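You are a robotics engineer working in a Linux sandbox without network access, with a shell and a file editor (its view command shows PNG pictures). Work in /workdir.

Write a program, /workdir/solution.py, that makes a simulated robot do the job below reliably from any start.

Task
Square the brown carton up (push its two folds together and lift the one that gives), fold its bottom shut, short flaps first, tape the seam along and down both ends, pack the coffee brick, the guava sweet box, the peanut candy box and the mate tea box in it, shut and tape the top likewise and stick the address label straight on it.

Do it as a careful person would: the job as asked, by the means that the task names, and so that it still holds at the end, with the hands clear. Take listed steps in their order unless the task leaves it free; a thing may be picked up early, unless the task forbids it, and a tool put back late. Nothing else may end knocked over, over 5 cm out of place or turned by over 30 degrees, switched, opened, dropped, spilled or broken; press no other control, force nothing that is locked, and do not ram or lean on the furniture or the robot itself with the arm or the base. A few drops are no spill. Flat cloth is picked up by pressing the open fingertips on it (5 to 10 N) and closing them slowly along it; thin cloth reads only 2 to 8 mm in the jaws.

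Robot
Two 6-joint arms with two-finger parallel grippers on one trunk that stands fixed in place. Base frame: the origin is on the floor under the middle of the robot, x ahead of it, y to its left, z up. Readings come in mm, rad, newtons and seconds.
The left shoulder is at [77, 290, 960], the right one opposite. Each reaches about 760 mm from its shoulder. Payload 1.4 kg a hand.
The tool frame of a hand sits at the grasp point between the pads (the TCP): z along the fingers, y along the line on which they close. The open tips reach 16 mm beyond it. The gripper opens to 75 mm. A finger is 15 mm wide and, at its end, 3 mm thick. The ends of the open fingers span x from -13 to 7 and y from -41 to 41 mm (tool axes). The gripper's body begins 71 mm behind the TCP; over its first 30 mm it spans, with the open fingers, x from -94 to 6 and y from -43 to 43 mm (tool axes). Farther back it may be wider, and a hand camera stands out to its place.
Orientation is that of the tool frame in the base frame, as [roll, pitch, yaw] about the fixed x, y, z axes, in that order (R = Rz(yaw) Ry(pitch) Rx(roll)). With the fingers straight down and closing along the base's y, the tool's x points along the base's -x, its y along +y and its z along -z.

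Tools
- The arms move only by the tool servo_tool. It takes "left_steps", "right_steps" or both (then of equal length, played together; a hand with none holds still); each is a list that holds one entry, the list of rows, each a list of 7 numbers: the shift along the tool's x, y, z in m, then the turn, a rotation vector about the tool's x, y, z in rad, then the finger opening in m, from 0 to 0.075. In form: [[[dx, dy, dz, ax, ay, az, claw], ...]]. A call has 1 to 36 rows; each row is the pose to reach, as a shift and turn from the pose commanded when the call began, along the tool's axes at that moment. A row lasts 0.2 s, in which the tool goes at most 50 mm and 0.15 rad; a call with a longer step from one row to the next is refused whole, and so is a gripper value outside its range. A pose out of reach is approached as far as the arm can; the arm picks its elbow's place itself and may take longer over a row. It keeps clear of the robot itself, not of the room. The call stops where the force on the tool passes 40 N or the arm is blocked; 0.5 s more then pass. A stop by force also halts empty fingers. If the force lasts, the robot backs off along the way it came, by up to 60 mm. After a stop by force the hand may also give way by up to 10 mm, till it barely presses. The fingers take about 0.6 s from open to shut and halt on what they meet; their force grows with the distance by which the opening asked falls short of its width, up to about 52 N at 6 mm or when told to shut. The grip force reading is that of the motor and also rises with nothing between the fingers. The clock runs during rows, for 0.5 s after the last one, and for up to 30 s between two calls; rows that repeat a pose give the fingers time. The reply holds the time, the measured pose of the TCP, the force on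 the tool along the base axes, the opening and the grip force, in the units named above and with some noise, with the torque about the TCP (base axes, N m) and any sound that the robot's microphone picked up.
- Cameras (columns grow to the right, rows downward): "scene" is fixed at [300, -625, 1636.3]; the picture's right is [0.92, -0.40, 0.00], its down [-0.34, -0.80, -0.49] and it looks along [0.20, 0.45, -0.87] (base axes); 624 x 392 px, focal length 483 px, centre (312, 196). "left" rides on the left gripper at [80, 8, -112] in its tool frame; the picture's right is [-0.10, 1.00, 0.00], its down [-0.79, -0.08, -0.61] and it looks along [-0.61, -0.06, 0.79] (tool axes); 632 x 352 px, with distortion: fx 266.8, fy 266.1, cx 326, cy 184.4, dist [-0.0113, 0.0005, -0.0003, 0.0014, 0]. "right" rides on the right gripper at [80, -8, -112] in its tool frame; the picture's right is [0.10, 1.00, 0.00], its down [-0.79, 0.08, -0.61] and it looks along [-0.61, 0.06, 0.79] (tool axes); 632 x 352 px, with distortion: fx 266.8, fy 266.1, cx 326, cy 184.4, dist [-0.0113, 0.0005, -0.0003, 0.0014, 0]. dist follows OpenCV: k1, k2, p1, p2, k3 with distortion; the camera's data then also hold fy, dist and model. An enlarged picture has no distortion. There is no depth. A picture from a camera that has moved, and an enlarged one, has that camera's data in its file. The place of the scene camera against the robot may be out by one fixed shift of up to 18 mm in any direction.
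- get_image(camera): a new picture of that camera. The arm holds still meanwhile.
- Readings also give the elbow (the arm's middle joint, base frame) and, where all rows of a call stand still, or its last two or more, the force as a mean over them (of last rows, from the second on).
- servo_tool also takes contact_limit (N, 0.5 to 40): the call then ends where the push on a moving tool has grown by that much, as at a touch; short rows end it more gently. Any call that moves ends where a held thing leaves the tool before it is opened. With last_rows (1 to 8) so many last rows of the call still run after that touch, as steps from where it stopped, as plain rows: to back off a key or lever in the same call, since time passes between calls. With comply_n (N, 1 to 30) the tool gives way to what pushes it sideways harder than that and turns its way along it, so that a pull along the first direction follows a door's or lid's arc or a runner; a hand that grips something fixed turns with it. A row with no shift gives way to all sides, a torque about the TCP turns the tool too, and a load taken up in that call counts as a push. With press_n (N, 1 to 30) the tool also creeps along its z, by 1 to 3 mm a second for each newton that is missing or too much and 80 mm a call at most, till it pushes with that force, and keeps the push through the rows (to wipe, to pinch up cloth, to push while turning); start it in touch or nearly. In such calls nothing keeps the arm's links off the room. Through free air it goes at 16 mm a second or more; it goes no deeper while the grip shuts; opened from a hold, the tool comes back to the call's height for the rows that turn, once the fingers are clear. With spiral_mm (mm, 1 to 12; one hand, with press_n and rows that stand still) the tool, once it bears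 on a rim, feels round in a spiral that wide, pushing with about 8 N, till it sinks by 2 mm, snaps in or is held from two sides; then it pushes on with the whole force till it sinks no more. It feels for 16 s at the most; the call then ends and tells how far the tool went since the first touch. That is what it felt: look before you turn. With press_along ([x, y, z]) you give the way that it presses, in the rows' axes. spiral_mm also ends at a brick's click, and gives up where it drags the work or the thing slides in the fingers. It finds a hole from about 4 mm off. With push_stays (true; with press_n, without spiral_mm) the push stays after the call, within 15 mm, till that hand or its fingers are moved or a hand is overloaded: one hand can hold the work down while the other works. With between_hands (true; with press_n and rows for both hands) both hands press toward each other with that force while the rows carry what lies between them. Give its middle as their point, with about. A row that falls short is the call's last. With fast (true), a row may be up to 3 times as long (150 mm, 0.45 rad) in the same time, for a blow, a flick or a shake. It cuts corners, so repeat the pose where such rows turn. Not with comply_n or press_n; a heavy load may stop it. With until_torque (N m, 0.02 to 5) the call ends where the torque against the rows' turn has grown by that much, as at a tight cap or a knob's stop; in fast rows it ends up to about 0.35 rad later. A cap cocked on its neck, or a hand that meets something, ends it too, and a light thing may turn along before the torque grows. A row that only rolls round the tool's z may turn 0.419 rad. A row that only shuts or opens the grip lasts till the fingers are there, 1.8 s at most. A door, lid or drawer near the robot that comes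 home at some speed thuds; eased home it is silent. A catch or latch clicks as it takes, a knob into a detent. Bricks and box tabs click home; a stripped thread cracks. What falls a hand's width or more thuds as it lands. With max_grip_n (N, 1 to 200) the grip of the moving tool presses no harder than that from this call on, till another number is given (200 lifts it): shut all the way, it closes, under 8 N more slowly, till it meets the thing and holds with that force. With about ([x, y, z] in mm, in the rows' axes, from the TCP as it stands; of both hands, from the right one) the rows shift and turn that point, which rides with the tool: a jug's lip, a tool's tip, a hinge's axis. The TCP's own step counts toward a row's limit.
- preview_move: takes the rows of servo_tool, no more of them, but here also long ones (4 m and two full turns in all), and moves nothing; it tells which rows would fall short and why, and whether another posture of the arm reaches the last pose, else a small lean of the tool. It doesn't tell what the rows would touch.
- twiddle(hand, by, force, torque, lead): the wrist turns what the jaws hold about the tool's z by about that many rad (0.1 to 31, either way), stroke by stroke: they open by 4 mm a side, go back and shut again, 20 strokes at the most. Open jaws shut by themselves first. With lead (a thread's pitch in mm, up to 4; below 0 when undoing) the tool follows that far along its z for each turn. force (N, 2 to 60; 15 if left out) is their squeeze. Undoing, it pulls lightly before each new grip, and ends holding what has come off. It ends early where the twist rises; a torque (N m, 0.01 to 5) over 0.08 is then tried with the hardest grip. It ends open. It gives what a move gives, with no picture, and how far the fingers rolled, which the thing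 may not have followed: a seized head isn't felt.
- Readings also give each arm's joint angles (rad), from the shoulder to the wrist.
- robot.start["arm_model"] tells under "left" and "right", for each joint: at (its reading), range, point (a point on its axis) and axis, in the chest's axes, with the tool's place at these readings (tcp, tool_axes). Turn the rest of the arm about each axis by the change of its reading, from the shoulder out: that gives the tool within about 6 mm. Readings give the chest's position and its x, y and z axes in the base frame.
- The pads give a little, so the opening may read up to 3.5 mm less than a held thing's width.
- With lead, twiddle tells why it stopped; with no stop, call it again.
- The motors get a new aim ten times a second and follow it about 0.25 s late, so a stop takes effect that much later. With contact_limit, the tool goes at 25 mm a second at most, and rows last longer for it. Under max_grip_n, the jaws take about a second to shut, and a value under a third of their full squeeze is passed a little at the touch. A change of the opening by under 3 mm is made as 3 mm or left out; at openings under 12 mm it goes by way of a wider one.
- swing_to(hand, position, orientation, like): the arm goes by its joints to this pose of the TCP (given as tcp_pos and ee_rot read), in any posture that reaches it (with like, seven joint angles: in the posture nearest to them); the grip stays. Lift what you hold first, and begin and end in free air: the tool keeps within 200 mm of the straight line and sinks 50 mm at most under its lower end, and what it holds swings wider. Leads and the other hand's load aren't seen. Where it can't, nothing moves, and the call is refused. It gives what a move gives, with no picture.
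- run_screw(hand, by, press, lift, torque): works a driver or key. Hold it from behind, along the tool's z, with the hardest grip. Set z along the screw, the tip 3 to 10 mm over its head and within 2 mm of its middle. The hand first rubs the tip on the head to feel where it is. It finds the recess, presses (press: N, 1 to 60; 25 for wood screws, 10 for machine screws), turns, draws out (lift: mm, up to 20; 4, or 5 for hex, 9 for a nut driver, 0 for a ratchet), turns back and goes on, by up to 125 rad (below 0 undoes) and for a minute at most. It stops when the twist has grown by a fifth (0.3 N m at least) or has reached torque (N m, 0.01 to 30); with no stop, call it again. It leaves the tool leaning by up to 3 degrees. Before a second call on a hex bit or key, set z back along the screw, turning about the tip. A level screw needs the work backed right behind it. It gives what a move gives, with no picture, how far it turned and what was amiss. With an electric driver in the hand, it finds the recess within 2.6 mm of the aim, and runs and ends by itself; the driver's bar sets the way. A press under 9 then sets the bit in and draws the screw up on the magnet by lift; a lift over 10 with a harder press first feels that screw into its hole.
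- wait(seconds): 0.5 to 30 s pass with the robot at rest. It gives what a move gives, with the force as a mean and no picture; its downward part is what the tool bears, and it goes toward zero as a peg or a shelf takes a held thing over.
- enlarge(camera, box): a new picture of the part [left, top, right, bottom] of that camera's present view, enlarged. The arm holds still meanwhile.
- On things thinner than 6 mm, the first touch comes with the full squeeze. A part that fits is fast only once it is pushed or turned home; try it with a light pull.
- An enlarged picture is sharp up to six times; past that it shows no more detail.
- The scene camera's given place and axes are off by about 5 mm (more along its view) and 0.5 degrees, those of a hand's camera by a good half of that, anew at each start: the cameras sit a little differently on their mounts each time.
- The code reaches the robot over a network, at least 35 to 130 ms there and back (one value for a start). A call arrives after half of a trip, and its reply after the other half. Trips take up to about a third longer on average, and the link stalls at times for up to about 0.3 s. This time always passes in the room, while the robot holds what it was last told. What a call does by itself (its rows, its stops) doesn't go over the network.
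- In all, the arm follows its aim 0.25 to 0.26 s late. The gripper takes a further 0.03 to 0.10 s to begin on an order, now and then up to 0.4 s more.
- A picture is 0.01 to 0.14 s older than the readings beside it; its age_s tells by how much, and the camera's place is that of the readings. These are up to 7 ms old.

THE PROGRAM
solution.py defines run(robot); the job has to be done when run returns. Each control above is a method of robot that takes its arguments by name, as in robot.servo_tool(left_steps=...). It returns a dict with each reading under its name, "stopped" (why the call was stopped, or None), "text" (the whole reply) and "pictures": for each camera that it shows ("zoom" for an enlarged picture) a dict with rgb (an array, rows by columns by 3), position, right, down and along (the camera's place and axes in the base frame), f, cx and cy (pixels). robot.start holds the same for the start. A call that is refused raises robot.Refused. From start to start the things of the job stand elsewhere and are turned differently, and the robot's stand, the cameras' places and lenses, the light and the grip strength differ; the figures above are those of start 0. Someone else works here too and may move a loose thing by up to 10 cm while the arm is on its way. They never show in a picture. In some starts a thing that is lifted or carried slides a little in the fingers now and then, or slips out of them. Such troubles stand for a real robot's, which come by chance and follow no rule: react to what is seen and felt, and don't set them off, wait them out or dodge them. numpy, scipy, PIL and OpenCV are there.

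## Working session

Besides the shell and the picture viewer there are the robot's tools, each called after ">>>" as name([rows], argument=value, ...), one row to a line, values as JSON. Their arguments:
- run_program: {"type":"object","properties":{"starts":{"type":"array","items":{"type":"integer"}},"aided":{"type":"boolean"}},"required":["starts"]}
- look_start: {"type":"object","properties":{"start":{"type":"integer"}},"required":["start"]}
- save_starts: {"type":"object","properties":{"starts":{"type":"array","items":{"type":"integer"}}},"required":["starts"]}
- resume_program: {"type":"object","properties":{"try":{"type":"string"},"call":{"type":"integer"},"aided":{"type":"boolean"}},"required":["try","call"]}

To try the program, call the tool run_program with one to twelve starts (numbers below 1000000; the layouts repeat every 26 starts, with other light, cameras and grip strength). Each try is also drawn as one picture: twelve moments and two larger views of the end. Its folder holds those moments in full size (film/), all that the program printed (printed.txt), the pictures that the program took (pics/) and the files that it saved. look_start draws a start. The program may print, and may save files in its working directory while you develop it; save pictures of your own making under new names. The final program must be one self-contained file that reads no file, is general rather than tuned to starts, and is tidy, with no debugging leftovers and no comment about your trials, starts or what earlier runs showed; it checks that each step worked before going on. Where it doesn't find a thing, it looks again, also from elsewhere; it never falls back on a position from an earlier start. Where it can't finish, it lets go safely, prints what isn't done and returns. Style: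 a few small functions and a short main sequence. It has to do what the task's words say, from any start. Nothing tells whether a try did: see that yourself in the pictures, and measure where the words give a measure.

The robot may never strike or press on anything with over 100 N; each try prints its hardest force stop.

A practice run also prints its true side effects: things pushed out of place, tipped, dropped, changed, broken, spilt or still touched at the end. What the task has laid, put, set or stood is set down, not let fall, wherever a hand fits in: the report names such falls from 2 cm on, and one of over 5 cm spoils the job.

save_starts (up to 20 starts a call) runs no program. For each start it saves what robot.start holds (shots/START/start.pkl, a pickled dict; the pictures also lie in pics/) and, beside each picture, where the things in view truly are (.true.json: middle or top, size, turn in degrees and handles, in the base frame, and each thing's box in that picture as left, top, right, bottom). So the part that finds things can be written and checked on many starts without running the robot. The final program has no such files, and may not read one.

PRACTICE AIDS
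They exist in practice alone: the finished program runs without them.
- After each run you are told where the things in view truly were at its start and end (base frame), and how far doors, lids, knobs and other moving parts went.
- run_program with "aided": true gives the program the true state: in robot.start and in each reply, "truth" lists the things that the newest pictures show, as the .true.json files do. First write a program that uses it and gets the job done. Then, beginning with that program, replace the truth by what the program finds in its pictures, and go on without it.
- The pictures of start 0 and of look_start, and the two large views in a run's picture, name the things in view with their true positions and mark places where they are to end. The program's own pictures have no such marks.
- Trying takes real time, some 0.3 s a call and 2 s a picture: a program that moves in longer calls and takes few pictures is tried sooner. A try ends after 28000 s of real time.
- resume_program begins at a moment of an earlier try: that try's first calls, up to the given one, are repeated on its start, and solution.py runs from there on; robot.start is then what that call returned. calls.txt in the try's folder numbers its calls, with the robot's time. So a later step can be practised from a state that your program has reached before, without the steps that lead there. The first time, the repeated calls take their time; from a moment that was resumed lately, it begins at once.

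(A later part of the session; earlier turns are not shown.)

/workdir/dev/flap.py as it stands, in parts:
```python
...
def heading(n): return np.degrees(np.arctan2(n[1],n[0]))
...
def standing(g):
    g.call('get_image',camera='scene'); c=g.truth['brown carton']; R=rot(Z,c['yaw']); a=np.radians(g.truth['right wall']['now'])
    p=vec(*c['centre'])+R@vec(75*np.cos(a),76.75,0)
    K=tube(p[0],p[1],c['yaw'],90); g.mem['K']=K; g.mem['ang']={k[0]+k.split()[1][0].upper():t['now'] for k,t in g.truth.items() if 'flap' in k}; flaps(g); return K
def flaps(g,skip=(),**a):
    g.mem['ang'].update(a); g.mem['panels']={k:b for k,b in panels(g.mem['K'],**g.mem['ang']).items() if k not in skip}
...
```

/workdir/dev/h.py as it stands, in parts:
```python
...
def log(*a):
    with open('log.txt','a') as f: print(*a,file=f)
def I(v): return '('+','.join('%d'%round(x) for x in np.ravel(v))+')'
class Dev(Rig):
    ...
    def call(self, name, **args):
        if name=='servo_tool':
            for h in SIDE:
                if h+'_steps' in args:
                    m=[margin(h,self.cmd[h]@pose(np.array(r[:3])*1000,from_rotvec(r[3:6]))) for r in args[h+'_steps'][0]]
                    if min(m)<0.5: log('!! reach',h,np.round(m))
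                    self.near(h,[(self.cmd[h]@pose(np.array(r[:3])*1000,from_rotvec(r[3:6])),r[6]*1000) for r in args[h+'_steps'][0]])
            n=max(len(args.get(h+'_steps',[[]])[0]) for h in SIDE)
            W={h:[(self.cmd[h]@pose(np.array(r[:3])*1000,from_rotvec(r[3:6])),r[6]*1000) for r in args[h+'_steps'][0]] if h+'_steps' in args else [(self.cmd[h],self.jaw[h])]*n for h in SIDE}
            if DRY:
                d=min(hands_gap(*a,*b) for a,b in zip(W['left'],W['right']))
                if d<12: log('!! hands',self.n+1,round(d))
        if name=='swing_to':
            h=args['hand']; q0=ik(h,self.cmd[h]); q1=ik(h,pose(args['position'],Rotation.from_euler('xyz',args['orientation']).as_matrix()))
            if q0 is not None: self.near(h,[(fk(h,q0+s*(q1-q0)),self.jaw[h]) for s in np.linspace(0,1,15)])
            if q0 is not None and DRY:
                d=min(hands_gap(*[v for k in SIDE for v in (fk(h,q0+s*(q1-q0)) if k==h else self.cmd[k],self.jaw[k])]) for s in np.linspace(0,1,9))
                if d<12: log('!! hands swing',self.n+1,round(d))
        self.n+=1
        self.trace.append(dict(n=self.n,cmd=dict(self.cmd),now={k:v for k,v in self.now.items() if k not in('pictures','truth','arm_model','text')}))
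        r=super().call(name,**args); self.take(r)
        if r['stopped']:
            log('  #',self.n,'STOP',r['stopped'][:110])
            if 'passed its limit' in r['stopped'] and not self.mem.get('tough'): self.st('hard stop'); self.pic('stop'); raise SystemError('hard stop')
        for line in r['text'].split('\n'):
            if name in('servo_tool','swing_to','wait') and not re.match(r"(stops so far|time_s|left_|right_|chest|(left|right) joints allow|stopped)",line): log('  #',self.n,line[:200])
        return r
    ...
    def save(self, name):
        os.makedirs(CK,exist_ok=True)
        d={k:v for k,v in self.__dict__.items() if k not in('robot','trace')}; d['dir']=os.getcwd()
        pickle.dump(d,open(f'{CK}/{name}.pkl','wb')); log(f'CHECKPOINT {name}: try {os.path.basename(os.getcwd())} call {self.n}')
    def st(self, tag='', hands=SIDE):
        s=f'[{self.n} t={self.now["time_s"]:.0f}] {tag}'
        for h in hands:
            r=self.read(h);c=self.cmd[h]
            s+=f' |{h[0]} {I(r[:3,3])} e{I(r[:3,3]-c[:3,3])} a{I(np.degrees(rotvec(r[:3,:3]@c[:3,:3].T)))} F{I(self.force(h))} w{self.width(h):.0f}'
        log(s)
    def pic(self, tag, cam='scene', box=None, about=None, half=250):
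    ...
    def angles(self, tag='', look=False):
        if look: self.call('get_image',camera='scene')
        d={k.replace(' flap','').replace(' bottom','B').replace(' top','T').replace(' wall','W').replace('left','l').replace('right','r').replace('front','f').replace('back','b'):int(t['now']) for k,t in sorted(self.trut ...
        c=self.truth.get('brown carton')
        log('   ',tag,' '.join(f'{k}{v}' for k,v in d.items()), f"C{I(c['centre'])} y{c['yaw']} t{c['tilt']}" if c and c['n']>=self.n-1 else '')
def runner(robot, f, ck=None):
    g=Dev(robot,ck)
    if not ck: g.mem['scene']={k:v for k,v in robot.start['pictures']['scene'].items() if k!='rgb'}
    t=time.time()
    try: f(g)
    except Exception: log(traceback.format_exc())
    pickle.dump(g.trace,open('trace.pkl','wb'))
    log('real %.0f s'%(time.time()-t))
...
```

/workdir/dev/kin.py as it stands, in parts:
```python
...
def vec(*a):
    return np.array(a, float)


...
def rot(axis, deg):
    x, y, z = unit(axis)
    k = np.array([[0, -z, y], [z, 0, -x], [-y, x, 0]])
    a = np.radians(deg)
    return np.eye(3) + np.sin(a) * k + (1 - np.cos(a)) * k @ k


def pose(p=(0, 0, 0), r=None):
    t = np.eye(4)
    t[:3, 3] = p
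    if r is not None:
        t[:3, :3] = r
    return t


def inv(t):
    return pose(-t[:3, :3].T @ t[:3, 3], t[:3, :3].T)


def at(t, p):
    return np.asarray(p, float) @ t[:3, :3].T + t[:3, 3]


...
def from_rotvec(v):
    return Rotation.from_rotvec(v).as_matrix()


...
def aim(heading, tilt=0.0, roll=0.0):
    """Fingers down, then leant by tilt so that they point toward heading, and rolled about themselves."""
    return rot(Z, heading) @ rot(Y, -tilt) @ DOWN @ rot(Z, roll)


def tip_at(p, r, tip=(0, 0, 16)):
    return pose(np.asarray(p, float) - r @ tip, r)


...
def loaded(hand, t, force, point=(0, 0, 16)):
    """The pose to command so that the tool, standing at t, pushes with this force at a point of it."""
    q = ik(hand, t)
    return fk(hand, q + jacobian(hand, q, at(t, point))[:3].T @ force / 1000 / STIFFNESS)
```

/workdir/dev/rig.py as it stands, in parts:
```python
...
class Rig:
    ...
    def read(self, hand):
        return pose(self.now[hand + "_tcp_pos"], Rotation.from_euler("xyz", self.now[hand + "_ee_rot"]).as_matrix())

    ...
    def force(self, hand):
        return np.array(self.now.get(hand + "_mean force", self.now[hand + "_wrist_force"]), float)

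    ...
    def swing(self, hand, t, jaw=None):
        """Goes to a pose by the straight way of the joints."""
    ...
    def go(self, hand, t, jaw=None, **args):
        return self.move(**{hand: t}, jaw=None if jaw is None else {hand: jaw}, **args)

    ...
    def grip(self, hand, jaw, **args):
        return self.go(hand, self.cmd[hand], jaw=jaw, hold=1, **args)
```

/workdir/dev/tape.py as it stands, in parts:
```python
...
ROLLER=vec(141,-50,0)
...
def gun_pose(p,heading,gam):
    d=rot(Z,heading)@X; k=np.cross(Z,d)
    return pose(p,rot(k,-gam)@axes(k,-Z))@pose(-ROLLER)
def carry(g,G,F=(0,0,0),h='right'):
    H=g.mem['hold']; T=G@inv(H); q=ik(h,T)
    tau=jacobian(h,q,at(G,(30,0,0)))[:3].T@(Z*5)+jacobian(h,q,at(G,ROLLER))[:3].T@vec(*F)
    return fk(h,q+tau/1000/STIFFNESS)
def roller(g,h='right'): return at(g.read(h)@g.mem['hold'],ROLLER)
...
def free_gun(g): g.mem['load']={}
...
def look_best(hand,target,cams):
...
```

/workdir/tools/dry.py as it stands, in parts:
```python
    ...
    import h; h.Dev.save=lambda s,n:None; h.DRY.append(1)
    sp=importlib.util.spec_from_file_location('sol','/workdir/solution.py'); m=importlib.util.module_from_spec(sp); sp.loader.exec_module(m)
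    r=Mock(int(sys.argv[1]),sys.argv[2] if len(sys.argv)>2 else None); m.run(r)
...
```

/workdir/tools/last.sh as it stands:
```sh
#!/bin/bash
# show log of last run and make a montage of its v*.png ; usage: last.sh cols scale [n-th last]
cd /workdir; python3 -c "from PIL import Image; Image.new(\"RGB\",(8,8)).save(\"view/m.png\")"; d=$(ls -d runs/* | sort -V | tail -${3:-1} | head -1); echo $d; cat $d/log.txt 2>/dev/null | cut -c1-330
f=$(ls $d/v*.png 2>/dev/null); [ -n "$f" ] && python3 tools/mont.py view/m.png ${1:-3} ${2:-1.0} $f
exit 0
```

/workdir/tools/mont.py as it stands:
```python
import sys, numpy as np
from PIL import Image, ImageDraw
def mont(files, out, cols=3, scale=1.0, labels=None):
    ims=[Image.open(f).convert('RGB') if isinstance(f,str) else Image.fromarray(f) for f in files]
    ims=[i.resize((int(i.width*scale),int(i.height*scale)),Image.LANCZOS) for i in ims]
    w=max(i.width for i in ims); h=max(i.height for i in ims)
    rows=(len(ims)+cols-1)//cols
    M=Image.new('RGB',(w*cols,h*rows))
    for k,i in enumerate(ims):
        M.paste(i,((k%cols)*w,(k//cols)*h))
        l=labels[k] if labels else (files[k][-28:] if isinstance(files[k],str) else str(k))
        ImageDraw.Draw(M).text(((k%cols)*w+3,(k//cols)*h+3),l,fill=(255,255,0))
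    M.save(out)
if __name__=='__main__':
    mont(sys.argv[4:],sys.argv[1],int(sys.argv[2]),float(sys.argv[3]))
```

View /workdir/view/m.png

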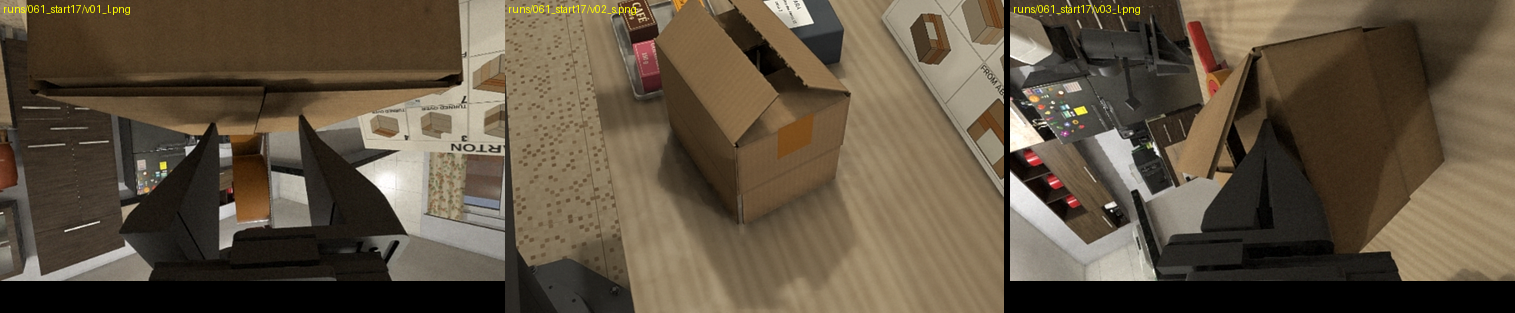

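```bash
cd /workdir
cat >> dev/tape.py <<'E'
def gun_true(g):
    from scipy.optimize import least_squares
    M=g.read('right')@g.mem['hold']; t=g.truth['red tape gun']
    if t['n']<g.n or 'handles' not in t: return M
    c=vec(*t['centre']); hv=vec(*t['handles'][0])-c
    def f(w):
        R=from_rotvec(w)@M[:3,:3]; x=R[:,0]; e=np.radians((heading(x)-t['yaw']+180)%360-180)*np.hypot(*x[:2])
        return [*(R@vec(-94,-17,0)-hv),e*200,(np.degrees(np.arccos(R[2,2]))-t['tilt'])*1.5,*(w*10)]
    return pose(c,from_rotvec(least_squares(f,np.zeros(3)).x)@M[:3,:3])
def seam(g):
    """true frame of the seam: origin mid top, x draw direction"""
    c=g.truth['brown carton']; R=rot(Z,c['yaw']); p=vec(*c['centre'])+R@vec(0,76.75,0)
    return pose((p[0],p[1],p[2]+53),rot(Z,c['yaw']+180))
E
python3 - <<'E'
s=open('/workdir/dev/h.py').read()
s=s.replace("            if name in('servo_tool','swing_to','wait') and not re.match(","            if line.startswith('heard'): self.mem['heard']=self.mem.get('heard','')+line[6:]\n            if self.mem.get('quiet') and line.startswith('heard'): continue\n            if name in('servo_tool','swing_to','wait') and not re.match(")
open('/workdir/dev/h.py','w').write(s)
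E
cat > solution.py <<'E'
import sys; sys.path.insert(0,'/workdir/dev')
from tape import *
def main(g):
    K=standing(g); y=heading(K[:3,0]); top=at(K,(0,-54,0)); d=-K[:3,0]; k=np.cross(Z,d); flaps(g,skip=['fB','bB']); g.mem['quiet']=1
    off=np.zeros(3); S=pose(top,rot(Z,y+180))
    def T(s,z,gam,F=(0,0,0)): return pose(off)@carry(g,gun_pose(top+d*s+Z*z,y+180,gam),F)
    def tell(tag):
        g.call('get_image',camera='scene'); G=gun_true(g); C=seam(g); x=inv(C)[:3,:3]@G[:3,0]; c=g.truth['brown carton']
        log(tag,'model',I(at(inv(S),roller(g))),'true',I(at(inv(C)@G,ROLLER)),'gam %.0f'%np.degrees(np.arctan2(x[0],-x[2])),'F',I(inv(S)[:3,:3]@g.force('right')),'C',I(at(inv(S),C[:3,3])),c['yaw'],g.mem.pop('heard',''))
    def air(s,z,gam):
        nonlocal off
        g.go('right',T(s,z,gam),speed=60)
        off=off+top+d*s+Z*z-roller(g); g.go('right',T(s,z,gam),speed=30); tell('air')
    g.go('left',loaded('left',tip_at(top+d*30+Z*2,aim(y,55,0)),-Z*14),speed=30); g.st('hold',['left'])
    air(-145,-55,8)
    for F in (0,1,2,3,4): g.go('right',T(-116,-55,8,d*F),speed=30); tell(f'F{F}')
    for z in range(-45,6,10): g.go('right',T(-116,z,8,d*4),speed=30); tell(z)
    g.go('right',T(-120,25,0),speed=50); air(-95,25,-5)
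    for F in (0,2,4,6,8): g.go('right',T(-95,12.5,-5,-Z*F),speed=30); tell(f'F{F}')
    for s in range(-85,-34,10): g.go('right',T(s,12.5,-5,-Z*8),speed=30); tell(s)
    g.mem['off']=off; g.mem['S']=S; g.angles(); g.pic('l','left'); g.save('t6')
import h
def run(robot): runner(robot,main,'t4')
E
python3 tools/dry.py 17 t4
```

```text
!! near 211 left lB -1 lW -2
!! near 221 right load-rW 0
!! near 229 right load-rB 5
!! near 231 right load-rB -0
!! near 233 right load-rB 5
dry ok, sim time 29
```

>>> resume_program(try="060_start17", call=209, aided=true)

```text
start 17: the program ran to its end; ended at 283 s after 54 calls; force stops 0; side effects: wj carton back bottom is still touched; wj carton front bottom is still touched; wj gun is still touched; picture: runs/062_start17/film.png
truly, at the start (base frame, mm): brown carton middle [487.0, -77.0, 742.0], turned -91.0 degrees; coffee brick middle [372.0, 210.0, 764.0], turned -85.0 degrees; brown carton inside top [442.0, -76.0, 818.0], turned -91.0 degrees; guava sweet box middle [378.0, 110.0, 761.0], turned -90.0 degrees; peanut candy box middle [458.0, 214.0, 763.0], turned -88.0 degrees; mate tea box middle [464.0, 115.0, 764.0], turned -84.0 degrees; address label middle [576.0, 105.0, 815.0], turned -91.0 degrees; pantry tray middle [418.0, 162.0, 746.0], turned -87.0 degrees; brown carton left bottom flap middle [403.0, -50.0, 748.0], turned to 0.0 degrees (shut 90.0, open 0.0); brown carton front bottom flap middle [398.0, -75.0, 742.0], turned to 0.0 degrees (shut 90.0, open 0.0); label feeder middle [609.0, 105.0, 777.0], turned -91.0 degrees; brown carton left wall middle [487.0, -52.0, 748.0], turned to 2.0 degrees (shut 90.0, open 0.0); brown carton back bottom flap middle [395.0, -225.0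, 751.0], turned to 0.0 degrees (shut 90.0, open 0.0); brown carton right bottom flap middle [398.0, -250.0, 744.0], turned to -0.0 degrees (shut 90.0, open 0.0); brown carton left top flap middle [572.0, -54.0, 748.0], turned to 0.0 degrees (shut 90.0, open 0.0); brown carton back wall middle [484.0, -227.0, 751.0], turned to 178.0 degrees (shut 90.0, open 0.0)
truly, at the end (base frame, mm): brown carton middle [388.0, -262.0, 866.0], turned -47.0 degrees; brown carton inside top [444.0, -210.0, 911.0], turned -47.0 degrees; brown carton left bottom flap middle [402.0, -166.0, 913.0], turned to 90.0 degrees (shut 90.0, open 0.0); brown carton front bottom flap middle [416.0, -236.0, 918.0], turned to 88.7 degrees (shut 90.0, open 0.0); brown carton back bottom flap middle [477.0, -188.0, 917.0], turned to 90.3 degrees (shut 90.0, open 0.0); red tape gun middle [492.0, -274.0, 1073.0], turned 164.0 degrees; brown carton left wall middle [378.0, -137.0, 866.0], turned to 87.4 degrees (shut 90.0, open 0.0); brown carton right bottom flap middle [491.0, -258.0, 913.0], turned to 90.0 degrees (shut 90.0, open 0.0); brown carton back wall middle [505.0, -163.0, 866.0], turned to 92.6 degrees (shut 90.0, open 0.0); brown carton right wall middle [516.0, -287.0, 866.0], turned to 87.4 degrees (shut 90.0, open 0.0); brown carton front top flap middle [387.0, -262.0, 778.0], turned to -1.3 degrees (shut 90.0, open 0.0); brown carton right top flap middle [515.0, -287.0, 782.0], turned to 0.0 degrees (shut 90.0, open 0.0); label feeder middle [609.0, 105.0, 777.0], turned -91.0 degrees
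truly, parts that move: brown carton left bottom flap turns from 90 (shut) to 0 (open) degrees: 0 at the start, 0 to 90 on the way, 90 at the end; brown carton front bottom flap turns from 90 (shut) to 0 (open) degrees: 0 at the start, 0 to 88.7 on the way, 88.7 at the end; brown carton left wall turns from 90 (shut) to 0 (open) degrees: 2 at the start, 2 to 87.4 on the way, 87.4 at the end; brown carton back bottom flap turns from 90 (shut) to 0 (open) degrees: 0 at the start, 0 to 90.3 on the way, 90.3 at the end; brown carton right bottom flap turns from 90 (shut) to 0 (open) degrees: -0 at the start, -0 to 90 on the way, 90 at the end; brown carton left top flap turns from 90 (shut) to 0 (open) degrees: 0 at the start, 0 to 0 on the way, 0 at the end; brown carton back wall turns from 90 (shut) to 0 (open) degrees: 178 at the start, 92.6 to 178 on the way, 92.6 at the end; brown carton front top flap turns from 90 (shut) to 0 (open) degrees: -1.7 at the start, -1.7 to -1.3 on the way, -1.3 at the end
```

```bash
cd /workdir && tools/last.sh 3 0.8
```

```text
runs/062_start17
[211 t=251] hold |l (422,-182,930) e(26,-30,47) a(-10,-9,1) F(-1,0,13) w55
air model (-149,-1,-53) true (-130,7,-46) gam 14 F (2,0,-4) C (3,0,-2) -47.0 
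F0 model (-138,-3,-54) true (-120,6,-49) gam 11 F (-5,-1,-4) C (3,0,-2) -47.0 
F1 model (-137,-4,-56) true (-118,6,-49) gam 11 F (-3,0,-5) C (3,0,-2) -47.0 
F2 model (-136,-4,-54) true (-121,5,-49) gam 11 F (-5,0,-5) C (3,0,-2) -47.0 
F3 model (-135,-5,-54) true (-121,5,-49) gam 11 F (-5,0,-4) C (3,0,-2) -47.0  rip
F4 model (-134,-5,-54) true (-121,5,-49) gam 11 F (-6,1,-3) C (3,0,-2) -47.0 
-45 model (-133,-5,-46) true (-120,5,-42) gam 11 F (-6,0,-6) C (3,0,-2) -47.0 
-35 model (-133,-5,-35) true (-120,5,-31) gam 11 F (-4,0,-6) C (3,0,-2) -47.0  rip
-25 model (-133,-6,-25) true (-119,4,-20) gam 11 F (-6,0,-6) C (3,0,-2) -47.0 
-15 model (-133,-6,-16) true (-120,3,-11) gam 11 F (-5,1,-7) C (3,0,-2) -47.0  rip
-5 model (-129,-7,-1) true (-116,3,4) gam 12 F (-4,0,-4) C (3,0,-2) -47.0  rip
5 model (-80,1,14) true (-65,11,25) gam 22 F (3,1,-6) C (6,0,-2) -47.0 
air model (-97,0,26) true (-80,7,29) gam 2 F (-2,0,-2) C (6,0,-2) -47.0 
F0 model (-96,0,13) true (-80,7,16) gam 2 F (-2,-1,-2) C (6,0,-2) -47.0 
F2 model (-98,-1,12) true (-81,7,15) gam 2 F (2,0,-5) C (6,0,-2) -47.0  rip
F4 model (-99,1,11) true (-78,7,16) gam 2 F (0,1,1) C (5,1,-2) -47.0 
F6 model (-98,0,11) true (-81,6,14) gam 1 F (1,0,2) C (5,1,-2) -47.0 
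F8 model (-98,1,10) true (-81,5,14) gam 2 F (0,1,1) C (5,1,-2) -47.0 
-85 model (-93,0,10) true (-78,7,14) gam 1 F (-3,0,3) C (5,1,-2) -47.0 
-75 model (-84,1,10) true (-67,8,14) gam 1 F (-3,0,3) C (5,1,-2) -47.0 
-65 model (-73,1,9) true (-56,7,14) gam 1 F (-2,1,4) C (5,1,-2) -47.0  rip
-55 model (-66,1,10) true (-51,6,13) gam 0 F (-2,1,4) C (5,1,-2) -47.0  rip
-45 model (-55,1,9) true (-38,9,14) gam 1 F (-3,-1,4) C (5,1,-2) -47.0 
-35 model (-45,1,9) true (-29,7,13) gam 0 F (-3,0,3) C (5,1,-2) -47.0  rip
     bB90 bW92 fB88 fT-1 lB90 lW87 rB90 rT0 rW87 C(388,-262,866) y-47.0 t90
CHECKPOINT t6: try 062_start17 call 263
real 77 s
```

```bash
cd /workdir
cat >> dev/tape.py <<'E'
class Stroke:
    def __init__(s,g): s.g=g; s.S=g.mem['S']; s.off=g.mem.get('off',np.zeros(3)); s.d=s.S[:3,0]; g.mem['quiet']=1
    def T(s,x,z,gam,F=(0,0,0)): return pose(s.off)@carry(s.g,gun_pose(at(s.S,(x,0,z)),heading(s.d),gam),F)
    def tell(s,tag):
        g=s.g; g.call('get_image',camera='scene'); G=gun_true(g); C=seam(g); x=inv(C)[:3,:3]@G[:3,0]; c=g.truth['brown carton']; S=s.S
        log(tag,'model',I(at(inv(S),roller(g))),'true',I(at(inv(C)@G,ROLLER)),'gam %.0f'%np.degrees(np.arctan2(x[0],-x[2])),'F',I(inv(S)[:3,:3]@g.force('right')),'C',I(at(inv(S),C[:3,3])),c['yaw'],g.mem.pop('heard',''))
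    def air(s,x,z,gam):
        g=s.g; g.go('right',s.T(x,z,gam),speed=60,spin=30)
        s.off=g.mem['off']=s.off+at(s.S,(x,0,z))-roller(g); g.go('right',s.T(x,z,gam),speed=30); s.tell('air')
E
cat > solution.py <<'E'
import sys; sys.path.insert(0,'/workdir/dev')
from tape import *
def main(g):
    s=Stroke(g); T=s.T; S=s.S; d=s.d; k=np.cross(Z,d); top=S[:3,3]
    B=tip_at(top+d*10-k*56+Z*2,aim(-90,65,-90))
    g.go('left',pose(Z*25+d*20)@g.read('left'),speed=80); g.go('left',pose(Z*25)@B,jaw=0); g.go('left',loaded('left',B,-Z*15),speed=40); g.st('side',['left']); s.tell('side'); g.angles()
    for x,gam in ((0,-12),(35,-20),(65,-30),(85,-40)): g.go('right',T(x,12.5,gam,-Z*7),speed=40,spin=25); s.tell(x)
    g.go('right',T(85,25,-45),speed=50); g.go('right',T(125,25,-57),speed=60); s.air(125,-12,-57)
    for F in (0,2,4): g.go('right',T(105,-12,-57,-d*F),speed=30); s.tell(f'F{F}')
    for z in (-30,-45,-60,-75): g.go('right',T(105,z,-57,-d*4),speed=30); s.tell(z)
    g.go('right',T(135,-55,-55),speed=40); g.go('right',T(140,45,-45),speed=60); s.tell('away')
    g.go('left',pose(Z*40+Y*40)@B); g.go('right',[T(80,70,-20),T(-100,60,0)]); g.go('left',pose(Z*60+Y*200)@B)
    G2=g.mem['G2']; V=inv(g.mem['hold']); g.swing('right',carry(g,pose(Z*160)@G2)); g.go('right',carry(g,pose(Z*20)@G2)); g.go('right',G2@V,speed=30); g.grip('right',60); free_gun(g); g.go('right',pose(Z*70)@G2@V)
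    g.pic('s',about=top,half=170)
    g.swing('left',look_best('left',top+d*80-Z*30,[top+d*300+Z*60]) ); g.pic('l','left'); g.save('t7')
import h
def run(robot): runner(robot,main,'t6')
E
python3 tools/dry.py 17 t6
```

```text
!! near 264 left lB -1 lW -2
!! near 266 left lB -1 bW -2
!! near 289 right load-lB -0
!! near 291 right load-lB 2
!! near 295 right load-lW -1
!! near 298 left lB 3 bW -2
dry ok, sim time 55
```

>>> resume_program(try="062_start17", call=263, aided=true)

```text
start 17: the program ran to its end; ended at 342 s after 45 calls; force stops 0; side effects: none; picture: runs/063_start17/film.png
truly, at the start (base frame, mm): brown carton middle [487.0, -77.0, 742.0], turned -91.0 degrees; coffee brick middle [372.0, 210.0, 764.0], turned -85.0 degrees; brown carton inside top [442.0, -76.0, 818.0], turned -91.0 degrees; guava sweet box middle [378.0, 110.0, 761.0], turned -90.0 degrees; peanut candy box middle [458.0, 214.0, 763.0], turned -88.0 degrees; mate tea box middle [464.0, 115.0, 764.0], turned -84.0 degrees; address label middle [576.0, 105.0, 815.0], turned -91.0 degrees; pantry tray middle [418.0, 162.0, 746.0], turned -87.0 degrees; brown carton left bottom flap middle [403.0, -50.0, 748.0], turned to 0.0 degrees (shut 90.0, open 0.0); brown carton front bottom flap middle [398.0, -75.0, 742.0], turned to 0.0 degrees (shut 90.0, open 0.0); label feeder middle [609.0, 105.0, 777.0], turned -91.0 degrees; brown carton left wall middle [487.0, -52.0, 748.0], turned to 2.0 degrees (shut 90.0, open 0.0); brown carton back bottom flap middle [395.0, -225.0, 751.0], turned to 0.0 degrees (shut 90.0, open 0.0); brown carton right bottom flap middle [398.0, -250.0, 744.0], turned to -0.0 degrees (shut 90.0, open 0.0); brown carton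 left top flap middle [572.0, -54.0, 748.0], turned to 0.0 degrees (shut 90.0, open 0.0); brown carton back wall middle [484.0, -227.0, 751.0], turned to 178.0 degrees (shut 90.0, open 0.0)
truly, at the end (base frame, mm): brown carton middle [392.0, -256.0, 866.0], turned -46.0 degrees; coffee brick middle [372.0, 210.0, 764.0], turned -85.0 degrees; brown carton inside top [448.0, -203.0, 911.0], turned -46.0 degrees; guava sweet box middle [378.0, 110.0, 761.0], turned -90.0 degrees; peanut candy box middle [458.0, 214.0, 763.0], turned -88.0 degrees; mate tea box middle [464.0, 115.0, 764.0], turned -84.0 degrees; address label middle [576.0, 105.0, 815.0], turned -91.0 degrees; brown carton left wall middle [379.0, -132.0, 866.0], turned to 87.4 degrees (shut 90.0, open 0.0); red tape gun middle [464.0, -551.0, 769.0], turned 30.0 degrees; brown carton left bottom flap middle [405.0, -160.0, 913.0], turned to 90.0 degrees (shut 90.0, open 0.0); brown carton left top flap middle [379.0, -132.0, 782.0], turned to 0.0 degrees (shut 90.0, open 0.0); brown carton front bottom flap middle [420.0, -229.0, 918.0], turned to 88.8 degrees (shut 90.0, open 0.0); brown carton back bottom flap middle [480.0, -181.0, 917.0], turned to 90.3 degrees (shut 90.0, open 0.0); brown carton back wall middle [507.0, -154.0, 866.0], turned to 92.6 degrees (shut 90.0, open 0.0); brown carton front top flap middle [393.0, -256.0, 778.0], turned to 0.4 degrees (shut 90.0, open 0.0); brown carton right bottom flap middle [495.0, -250.0, 913.0], turned to 90.0 degrees (shut 90.0, open 0.0)
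truly, parts that move: brown carton left bottom flap turns from 90 (shut) to 0 (open) degrees: 0 at the start, 0 to 90 on the way, 90 at the end; brown carton front bottom flap turns from 90 (shut) to 0 (open) degrees: 0 at the start, 0 to 88.8 on the way, 88.8 at the end; brown carton left wall turns from 90 (shut) to 0 (open) degrees: 2 at the start, 2 to 87.4 on the way, 87.4 at the end; brown carton back bottom flap turns from 90 (shut) to 0 (open) degrees: 0 at the start, 0 to 90.3 on the way, 90.3 at the end; brown carton right bottom flap turns from 90 (shut) to 0 (open) degrees: -0 at the start, -0 to 90 on the way, 90 at the end; brown carton left top flap turns from 90 (shut) to 0 (open) degrees: 0 at the start, 0 to 0 on the way, 0 at the end; brown carton back wall turns from 90 (shut) to 0 (open) degrees: 178 at the start, 92.6 to 178 on the way, 92.6 at the end; brown carton front top flap turns from 90 (shut) to 0 (open) degrees: -1.7 at the start, -1.7 to 0.4 on the way, 0.4 at the end
```

```bash
cd /workdir && tools/last.sh 3 1.0
```

```text
runs/063_start17
[266 t=290] side |l (478,-150,922) e(-4,-11,40) a(-8,-1,-4) F(-2,5,15) w0
side model (-44,1,9) true (-30,4,13) gam 0 F (-2,1,4) C (6,3,-2) -47.0 
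     bB90 bW92 fB88 fT0 lB90 lW87 rB90 rT0 rW87 C(386,-263,866) y-47.0 t90
0 model (-4,0,11) true (13,6,14) gam -5 F (-2,0,4) C (6,3,-2) -47.0  rip
35 model (31,-4,14) true (46,1,14) gam -14 F (-1,0,3) C (6,3,-2) -47.0  rip
65 model (59,-7,19) true (73,-3,14) gam -25 F (-1,0,5) C (6,3,-2) -47.0  rip, rip
85 model (78,-8,22) true (90,-4,15) gam -35 F (0,0,6) C (6,3,-2) -47.0  rip
air model (124,-1,-13) true (134,4,-30) gam -52 F (-2,2,-5) C (6,3,-2) -47.0 
F0 model (103,2,-12) true (113,6,-26) gam -52 F (1,0,-3) C (6,3,-2) -47.0 
F2 model (102,2,-10) true (114,6,-27) gam -52 F (3,-1,-4) C (6,3,-2) -47.0 
F4 model (101,2,-10) true (113,5,-26) gam -52 F (3,2,-3) C (5,3,-2) -47.0 
-30 model (100,1,-24) true (113,1,-41) gam -52 F (3,0,-2) C (5,3,-2) -47.0 
-45 model (100,1,-39) true (113,1,-56) gam -52 F (3,1,-1) C (5,3,-2) -47.0  snap, rip
-60 model (100,1,-53) true (113,1,-71) gam -52 F (3,0,-2) C (4,4,-2) -47.0 
-75 model (99,1,-68) true (114,2,-85) gam -52 F (4,0,-2) C (3,3,-2) -47.0 
away model (136,-4,50) true (154,1,36) gam -40 F (0,0,-6) C (3,3,-2) -47.0  snap
CHECKPOINT t7: try 063_start17 call 308
real 119 s
```

View /workdir/view/m.png

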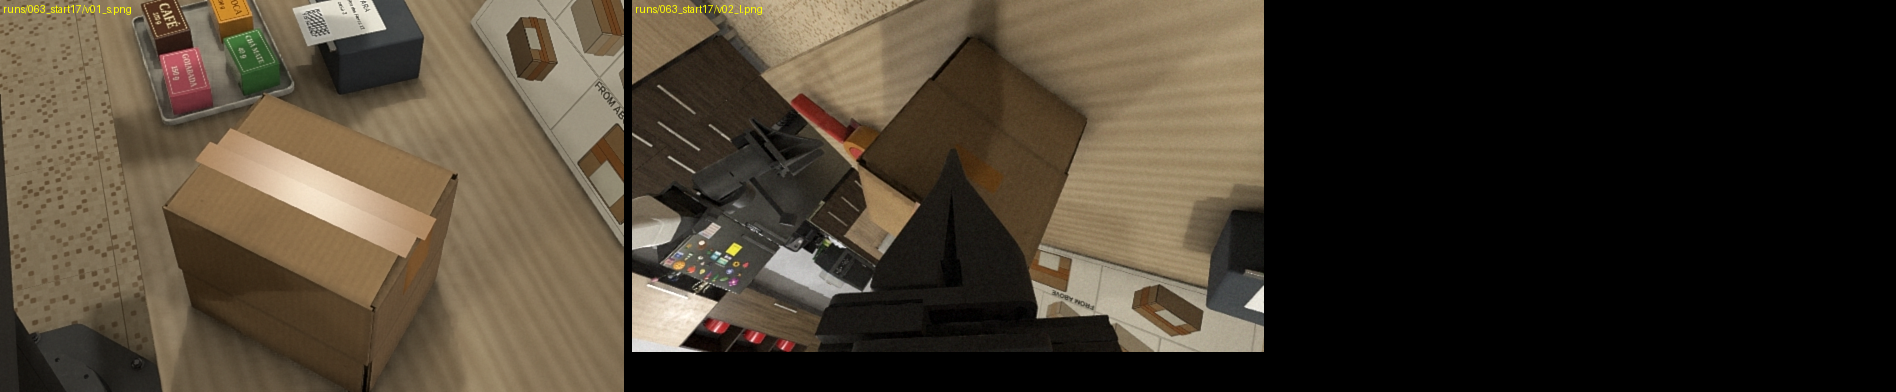

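```bash
cd /workdir
python3 - <<'E'
s=open('/workdir/solution.py').read()
a=s.index("    for x,gam in"); b=s.index("    g.go('right',T(135,-55,-55)")
s=s[:a]+"""    g.go('right',[T(x,12.5,gam,-Z*7) for x,gam in ((0,-12),(35,-20),(65,-30),(90,-40))],speed=40,spin=25); s.tell('top')
    g.go('right',T(90,30,-45),speed=50); g.go('right',T(125,35,-57),speed=60); s.air(120,8,-57)
    for F in (4,7): g.go('right',T(105,8,-57,-d*F),speed=30); s.tell(f'F{F}')
    for z in (-5,-20,-35,-50): g.go('right',T(105,z,-57,-d*7),speed=30); s.tell(z)
"""+s[b:]
s=s.replace("g.go('left',pose(Z*60+Y*200)@B)","g.go('left',pose(Z*60+Y*200)@B,jaw=75)")
open('/workdir/solution.py','w').write(s)
E
python3 tools/dry.py 17 t6
```

```text
!! near 264 left lB -1 lW -2
!! near 266 left lB -1 bW -2
!! near 285 right load-lB 3
!! near 287 right load-lB -2 load-lW -2
!! near 290 left lB 3 bW -2
dry ok, sim time 52
```

>>> resume_program(try="062_start17", call=263, aided=true)

```text
start 17: the program ran to its end; ended at 338 s after 37 calls; force stops 0; side effects: none; picture: runs/064_start17/film.png
truly, at the start (base frame, mm): brown carton middle [487.0, -77.0, 742.0], turned -91.0 degrees; coffee brick middle [372.0, 210.0, 764.0], turned -85.0 degrees; brown carton inside top [442.0, -76.0, 818.0], turned -91.0 degrees; guava sweet box middle [378.0, 110.0, 761.0], turned -90.0 degrees; peanut candy box middle [458.0, 214.0, 763.0], turned -88.0 degrees; mate tea box middle [464.0, 115.0, 764.0], turned -84.0 degrees; address label middle [576.0, 105.0, 815.0], turned -91.0 degrees; pantry tray middle [418.0, 162.0, 746.0], turned -87.0 degrees; brown carton left bottom flap middle [403.0, -50.0, 748.0], turned to 0.0 degrees (shut 90.0, open 0.0); brown carton front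 bottom flap middle [398.0, -75.0, 742.0], turned to 0.0 degrees (shut 90.0, open 0.0); label feeder middle [609.0, 105.0, 777.0], turned -91.0 degrees; brown carton left wall middle [487.0, -52.0, 748.0], turned to 2.0 degrees (shut 90.0, open 0.0); brown carton back bottom flap middle [395.0, -225.0, 751.0], turned to 0.0 degrees (shut 90.0, open 0.0); brown carton right bottom flap middle [398.0, -250.0, 744.0], turned to -0.0 degrees (shut 90.0, open 0.0); brown carton left top flap middle [572.0, -54.0, 748.0], turned to 0.0 degrees (shut 90.0, open 0.0); brown carton back wall middle [484.0, -227.0, 751.0], turned to 178.0 degrees (shut 90.0, open 0.0)
truly, at the end (base frame, mm): brown carton middle [407.0, -262.0, 866.0], turned -40.0 degrees; coffee brick middle [372.0, 210.0, 764.0], turned -85.0 degrees; brown carton inside top [456.0, -203.0, 911.0], turned -40.0 degrees; guava sweet box middle [378.0, 110.0, 761.0], turned -90.0 degrees; peanut candy box middle [458.0, 214.0, 763.0], turned -88.0 degrees; mate tea box middle [464.0, 115.0, 764.0], turned -84.0 degrees; address label middle [576.0, 105.0, 815.0], turned -91.0 degrees; brown carton left wall middle [381.0, -139.0, 866.0], turned to 87.4 degrees (shut 90.0, open 0.0); red tape gun middle [459.0, -550.0, 769.0], turned 31.0 degrees; brown carton left bottom flap middle [409.0, -165.0, 913.0], turned to 90.0 degrees (shut 90.0, open 0.0); brown carton left top flap middle [381.0, -139.0, 782.0], turned to 0.0 degrees (shut 90.0, open 0.0); brown carton front bottom flap middle [431.0, -233.0, 918.0], turned to 88.8 degrees (shut 90.0, open 0.0); brown carton back bottom flap middle [486.0, -178.0, 917.0], turned to 90.3 degrees (shut 90.0, open 0.0); brown carton back wall middle [510.0, -148.0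, 866.0], turned to 92.6 degrees (shut 90.0, open 0.0); brown carton front top flap middle [407.0, -261.0, 778.0], turned to 1.1 degrees (shut 90.0, open 0.0); brown carton back top flap middle [509.0, -149.0, 778.0], turned to 1.9 degrees (shut 90.0, open 0.0)
truly, parts that move: brown carton left bottom flap turns from 90 (shut) to 0 (open) degrees: 0 at the start, 0 to 90 on the way, 90 at the end; brown carton front bottom flap turns from 90 (shut) to 0 (open) degrees: 0 at the start, 0 to 88.9 on the way, 88.8 at the end; brown carton left wall turns from 90 (shut) to 0 (open) degrees: 2 at the start, 2 to 87.5 on the way, 87.4 at the end; brown carton back bottom flap turns from 90 (shut) to 0 (open) degrees: 0 at the start, 0 to 90.3 on the way, 90.3 at the end; brown carton right bottom flap turns from 90 (shut) to 0 (open) degrees: -0 at the start, -0 to 90 on the way, 90 at the end; brown carton left top flap turns from 90 (shut) to 0 (open) degrees: 0 at the start, 0 to 0 on the way, 0 at the end; brown carton back wall turns from 90 (shut) to 0 (open) degrees: 178 at the start, 92.6 to 178 on the way, 92.6 at the end; brown carton right wall turns from 90 (shut) to 0 (open) degrees: 87.4 at the start, 87.4 to 87.4 on the way, 87.4 at the end
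```

```bash
cd /workdir && tools/last.sh 3 0.9
```

```text
runs/064_start17
[266 t=290] side |l (478,-150,922) e(-3,-11,40) a(-8,-1,-4) F(-1,4,15) w0
side model (-43,1,9) true (-30,4,13) gam 0 F (-3,0,3) C (6,3,-2) -47.0 
     bB90 bW92 fB88 fT0 lB90 lW87 rB90 rT0 rW87 C(386,-263,866) y-47.0 t90
top model (83,-8,22) true (95,-5,15) gam -35 F (-2,0,5) C (5,4,-2) -47.0  rip, rip, rip, rip, rip
air model (122,-3,6) true (131,0,-10) gam -52 F (-2,2,-5) C (5,4,-2) -47.0 
F4 model (98,3,18) true (109,5,2) gam -54 F (3,0,-2) C (5,4,-2) -47.0  rip
F7 model (93,3,21) true (109,5,3) gam -54 F (6,-2,-3) C (3,4,-2) -47.0 
-5 model (89,0,20) true (109,0,4) gam -56 F (7,1,3) C (-2,2,-2) -45.0 
-20 model (88,-1,8) true (112,-3,-9) gam -57 F (8,2,4) C (-6,-1,-2) -43.0  rip
-35 model (85,-6,7) true (113,-3,-10) gam -59 F (11,4,8) C (-10,-4,-2) -43.0 
-50 model (84,-13,5) true (112,-3,-9) gam -61 F (13,4,11) C (-12,-6,-2) -43.0 
away model (138,-7,49) true (173,-1,36) gam -41 F (0,0,-5) C (-13,-1,-2) -43.0 
CHECKPOINT t7: try 064_start17 call 300
real 108 s
```

View /workdir/view/m.png

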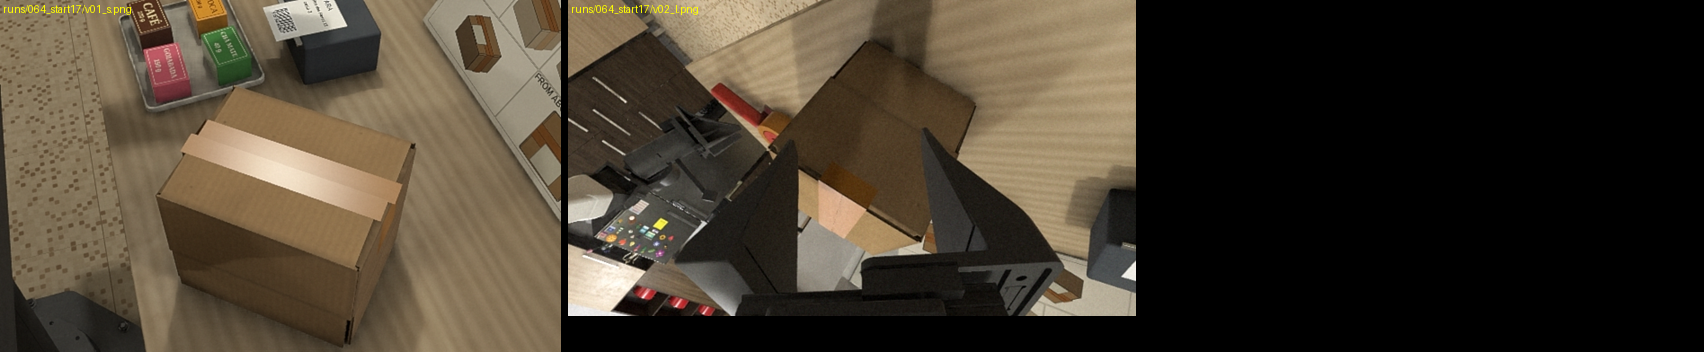

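```bash
cd /workdir && python3 - <<'E'
s=open('/workdir/dev/tape.py').read()
s=s.replace("def T(s,x,z,gam,F=(0,0,0)): return pose(s.off)@carry(s.g,gun_pose(at(s.S,(x,0,z)),heading(s.d),gam),F)","skew=0\n    def T(s,x,z,gam,F=(0,0,0)): return pose(s.off)@carry(s.g,gun_pose(at(s.S,(x,0,z)),heading(s.d)+s.skew,gam),F)")
s=s.replace("'gam %.0f'%np.degrees(np.arctan2(x[0],-x[2]))","'gam %.0f'%np.degrees(np.arctan2(x[0],-x[2])),'axis',I(np.degrees((inv(C)[:3,:3]@G[:3,2])[[0,2]]))")
open('/workdir/dev/tape.py','w').write(s)
s=open('/workdir/solution.py').read()
a=s.index("    g.go('right',T(90,30,-45)"); b=s.index("    g.go('right',T(135,-55,-55)")
s=s[:a]+"""    g.go('right',T(90,30,-45),speed=50); g.save('t8'); s.skew=7; g.go('right',T(125,35,-57),speed=60); s.air(120,0,-57)
    for F in (2,4,6): g.go('right',T(105,-3,-57,-d*F),speed=30); s.tell(f'F{F}')
    for z in (-15,-27,-39,-51): g.go('right',T(105,z,-57,-d*6),speed=30); s.tell(z)
    s.skew=0
"""+s[b:]
open('/workdir/solution.py','w').write(s)
E
python3 tools/dry.py 17 t6
```

```text
!! near 264 left lB -1 lW -2
!! near 266 left lB -1 bW -2
!! near 287 right load-lB -2
!! near 289 right load-lB 2 load-lW 1
!! near 292 left lB 3 bW -2
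dry ok, sim time 53
```

>>> resume_program(try="062_start17", call=263, aided=true)

```text
start 17: the program ran to its end; ended at 339 s after 39 calls; force stops 0; side effects: none; picture: runs/065_start17/film.png
truly, at the start (base frame, mm): brown carton middle [487.0, -77.0, 742.0], turned -91.0 degrees; coffee brick middle [372.0, 210.0, 764.0], turned -85.0 degrees; brown carton inside top [442.0, -76.0, 818.0], turned -91.0 degrees; guava sweet box middle [378.0, 110.0, 761.0], turned -90.0 degrees; peanut candy box middle [458.0, 214.0, 763.0], turned -88.0 degrees; mate tea box middle [464.0, 115.0, 764.0], turned -84.0 degrees; address label middle [576.0, 105.0, 815.0], turned -91.0 degrees; pantry tray middle [418.0, 162.0, 746.0], turned -87.0 degrees; brown carton left bottom flap middle [403.0, -50.0, 748.0], turned to 0.0 degrees (shut 90.0, open 0.0); brown carton front bottom flap middle [398.0, -75.0, 742.0], turned to 0.0 degrees (shut 90.0, open 0.0); label feeder middle [609.0, 105.0, 777.0], turned -91.0 degrees; brown carton left wall middle [487.0, -52.0, 748.0], turned to 2.0 degrees (shut 90.0, open 0.0); brown carton back bottom flap middle [395.0, -225.0, 751.0], turned to 0.0 degrees (shut 90.0, open 0.0); brown carton right bottom flap middle [398.0, -250.0, 744.0], turned to -0.0 degrees (shut 90.0, open 0.0); brown carton left top flap middle [572.0, -54.0, 748.0], turned to 0.0 degrees (shut 90.0, open 0.0); brown carton back wall middle [484.0, -227.0, 751.0], turned to 178.0 degrees (shut 90.0, open 0.0)
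truly, at the end (base frame, mm): brown carton middle [399.0, -263.0, 866.0], turned -43.0 degrees; coffee brick middle [372.0, 210.0, 764.0], turned -85.0 degrees; brown carton inside top [452.0, -208.0, 911.0], turned -43.0 degrees; guava sweet box middle [378.0, 110.0, 761.0], turned -90.0 degrees; peanut candy box middle [458.0, 214.0, 763.0], turned -88.0 degrees; mate tea box middle [464.0, 115.0, 764.0], turned -84.0 degrees; address label middle [576.0, 105.0, 815.0], turned -91.0 degrees; brown carton left wall middle [380.0, -140.0, 866.0], turned to 87.4 degrees (shut 90.0, open 0.0); red tape gun middle [463.0, -552.0, 769.0], turned 30.0 degrees; brown carton left bottom flap middle [407.0, -167.0, 913.0], turned to 90.0 degrees (shut 90.0, open 0.0); brown carton left top flap middle [380.0, -140.0, 782.0], turned to 0.0 degrees (shut 90.0, open 0.0); brown carton front bottom flap middle [425.0, -236.0, 918.0], turned to 88.8 degrees (shut 90.0, open 0.0); brown carton back bottom flap middle [483.0, -184.0, 917.0], turned to 90.3 degrees (shut 90.0, open 0.0); brown carton back wall middle [509.0, -156.0, 866.0], turned to 92.6 degrees (shut 90.0, open 0.0); brown carton front top flap middle [399.0, -263.0, 778.0], turned to 0.8 degrees (shut 90.0, open 0.0); brown carton back top flap middle [508.0, -157.0, 778.0], turned to 1.7 degrees (shut 90.0, open 0.0)
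truly, parts that move: brown carton left bottom flap turns from 90 (shut) to 0 (open) degrees: 0 at the start, 0 to 90 on the way, 90 at the end; brown carton front bottom flap turns from 90 (shut) to 0 (open) degrees: 0 at the start, 0 to 88.9 on the way, 88.8 at the end; brown carton left wall turns from 90 (shut) to 0 (open) degrees: 2 at the start, 2 to 87.4 on the way, 87.4 at the end; brown carton back bottom flap turns from 90 (shut) to 0 (open) degrees: 0 at the start, 0 to 90.3 on the way, 90.3 at the end; brown carton right bottom flap turns from 90 (shut) to 0 (open) degrees: -0 at the start, -0 to 90 on the way, 90 at the end; brown carton left top flap turns from 90 (shut) to 0 (open) degrees: 0 at the start, 0 to 0 on the way, 0 at the end; brown carton back wall turns from 90 (shut) to 0 (open) degrees: 178 at the start, 92.6 to 178 on the way, 92.6 at the end; brown carton right wall turns from 90 (shut) to 0 (open) degrees: 87.4 at the start, 87.4 to 87.4 on the way, 87.4 at the end
```

```bash
cd /workdir && tools/last.sh 3 0.9
```

```text
runs/065_start17
[266 t=290] side |l (477,-149,922) e(-5,-10,40) a(-8,-1,-4) F(-4,6,15) w0
side model (-43,1,9) true (-29,3,13) gam 0 axis (3,0) F (-3,0,3) C (5,4,-2) -47.0 
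     bB90 bW92 fB88 fT0 lB90 lW87 rB90 rT0 rW87 C(386,-264,866) y-47.0 t90
top model (84,-8,22) true (96,-4,15) gam -35 axis (1,-3) F (1,0,7) C (5,4,-2) -47.0  rip, rip, rip, rip, rip
CHECKPOINT t8: try 065_start17 call 270
air model (122,-4,-1) true (132,0,-18) gam -52 axis (-6,-1) F (-1,2,-5) C (5,4,-2) -47.0 
F2 model (104,-2,1) true (116,2,-15) gam -52 axis (-5,-2) F (4,0,-3) C (5,4,-2) -47.0 
F4 model (102,-2,2) true (116,2,-14) gam -52 axis (-4,-2) F (5,0,-4) C (4,4,-2) -47.0 
F6 model (96,0,5) true (115,1,-12) gam -53 axis (-2,-1) F (4,0,-5) C (0,3,-2) -45.0  rip
-15 model (95,0,-4) true (115,0,-21) gam -54 axis (-3,-1) F (4,1,-1) C (-2,3,-2) -45.0  rip
-27 model (95,0,-16) true (116,1,-32) gam -54 axis (-3,-1) F (4,0,-1) C (-2,3,-2) -45.0 
-39 model (95,0,-27) true (116,1,-44) gam -53 axis (-3,-1) F (4,0,-1) C (-2,3,-2) -45.0  rip
-51 model (95,0,-40) true (116,1,-57) gam -54 axis (-2,-1) F (4,1,0) C (-3,3,-2) -45.0 
away model (138,-7,51) true (163,-8,36) gam -40 axis (4,-2) F (0,0,-6) C (-3,3,-2) -45.0  snap
CHECKPOINT t7: try 065_start17 call 302
real 114 s
```

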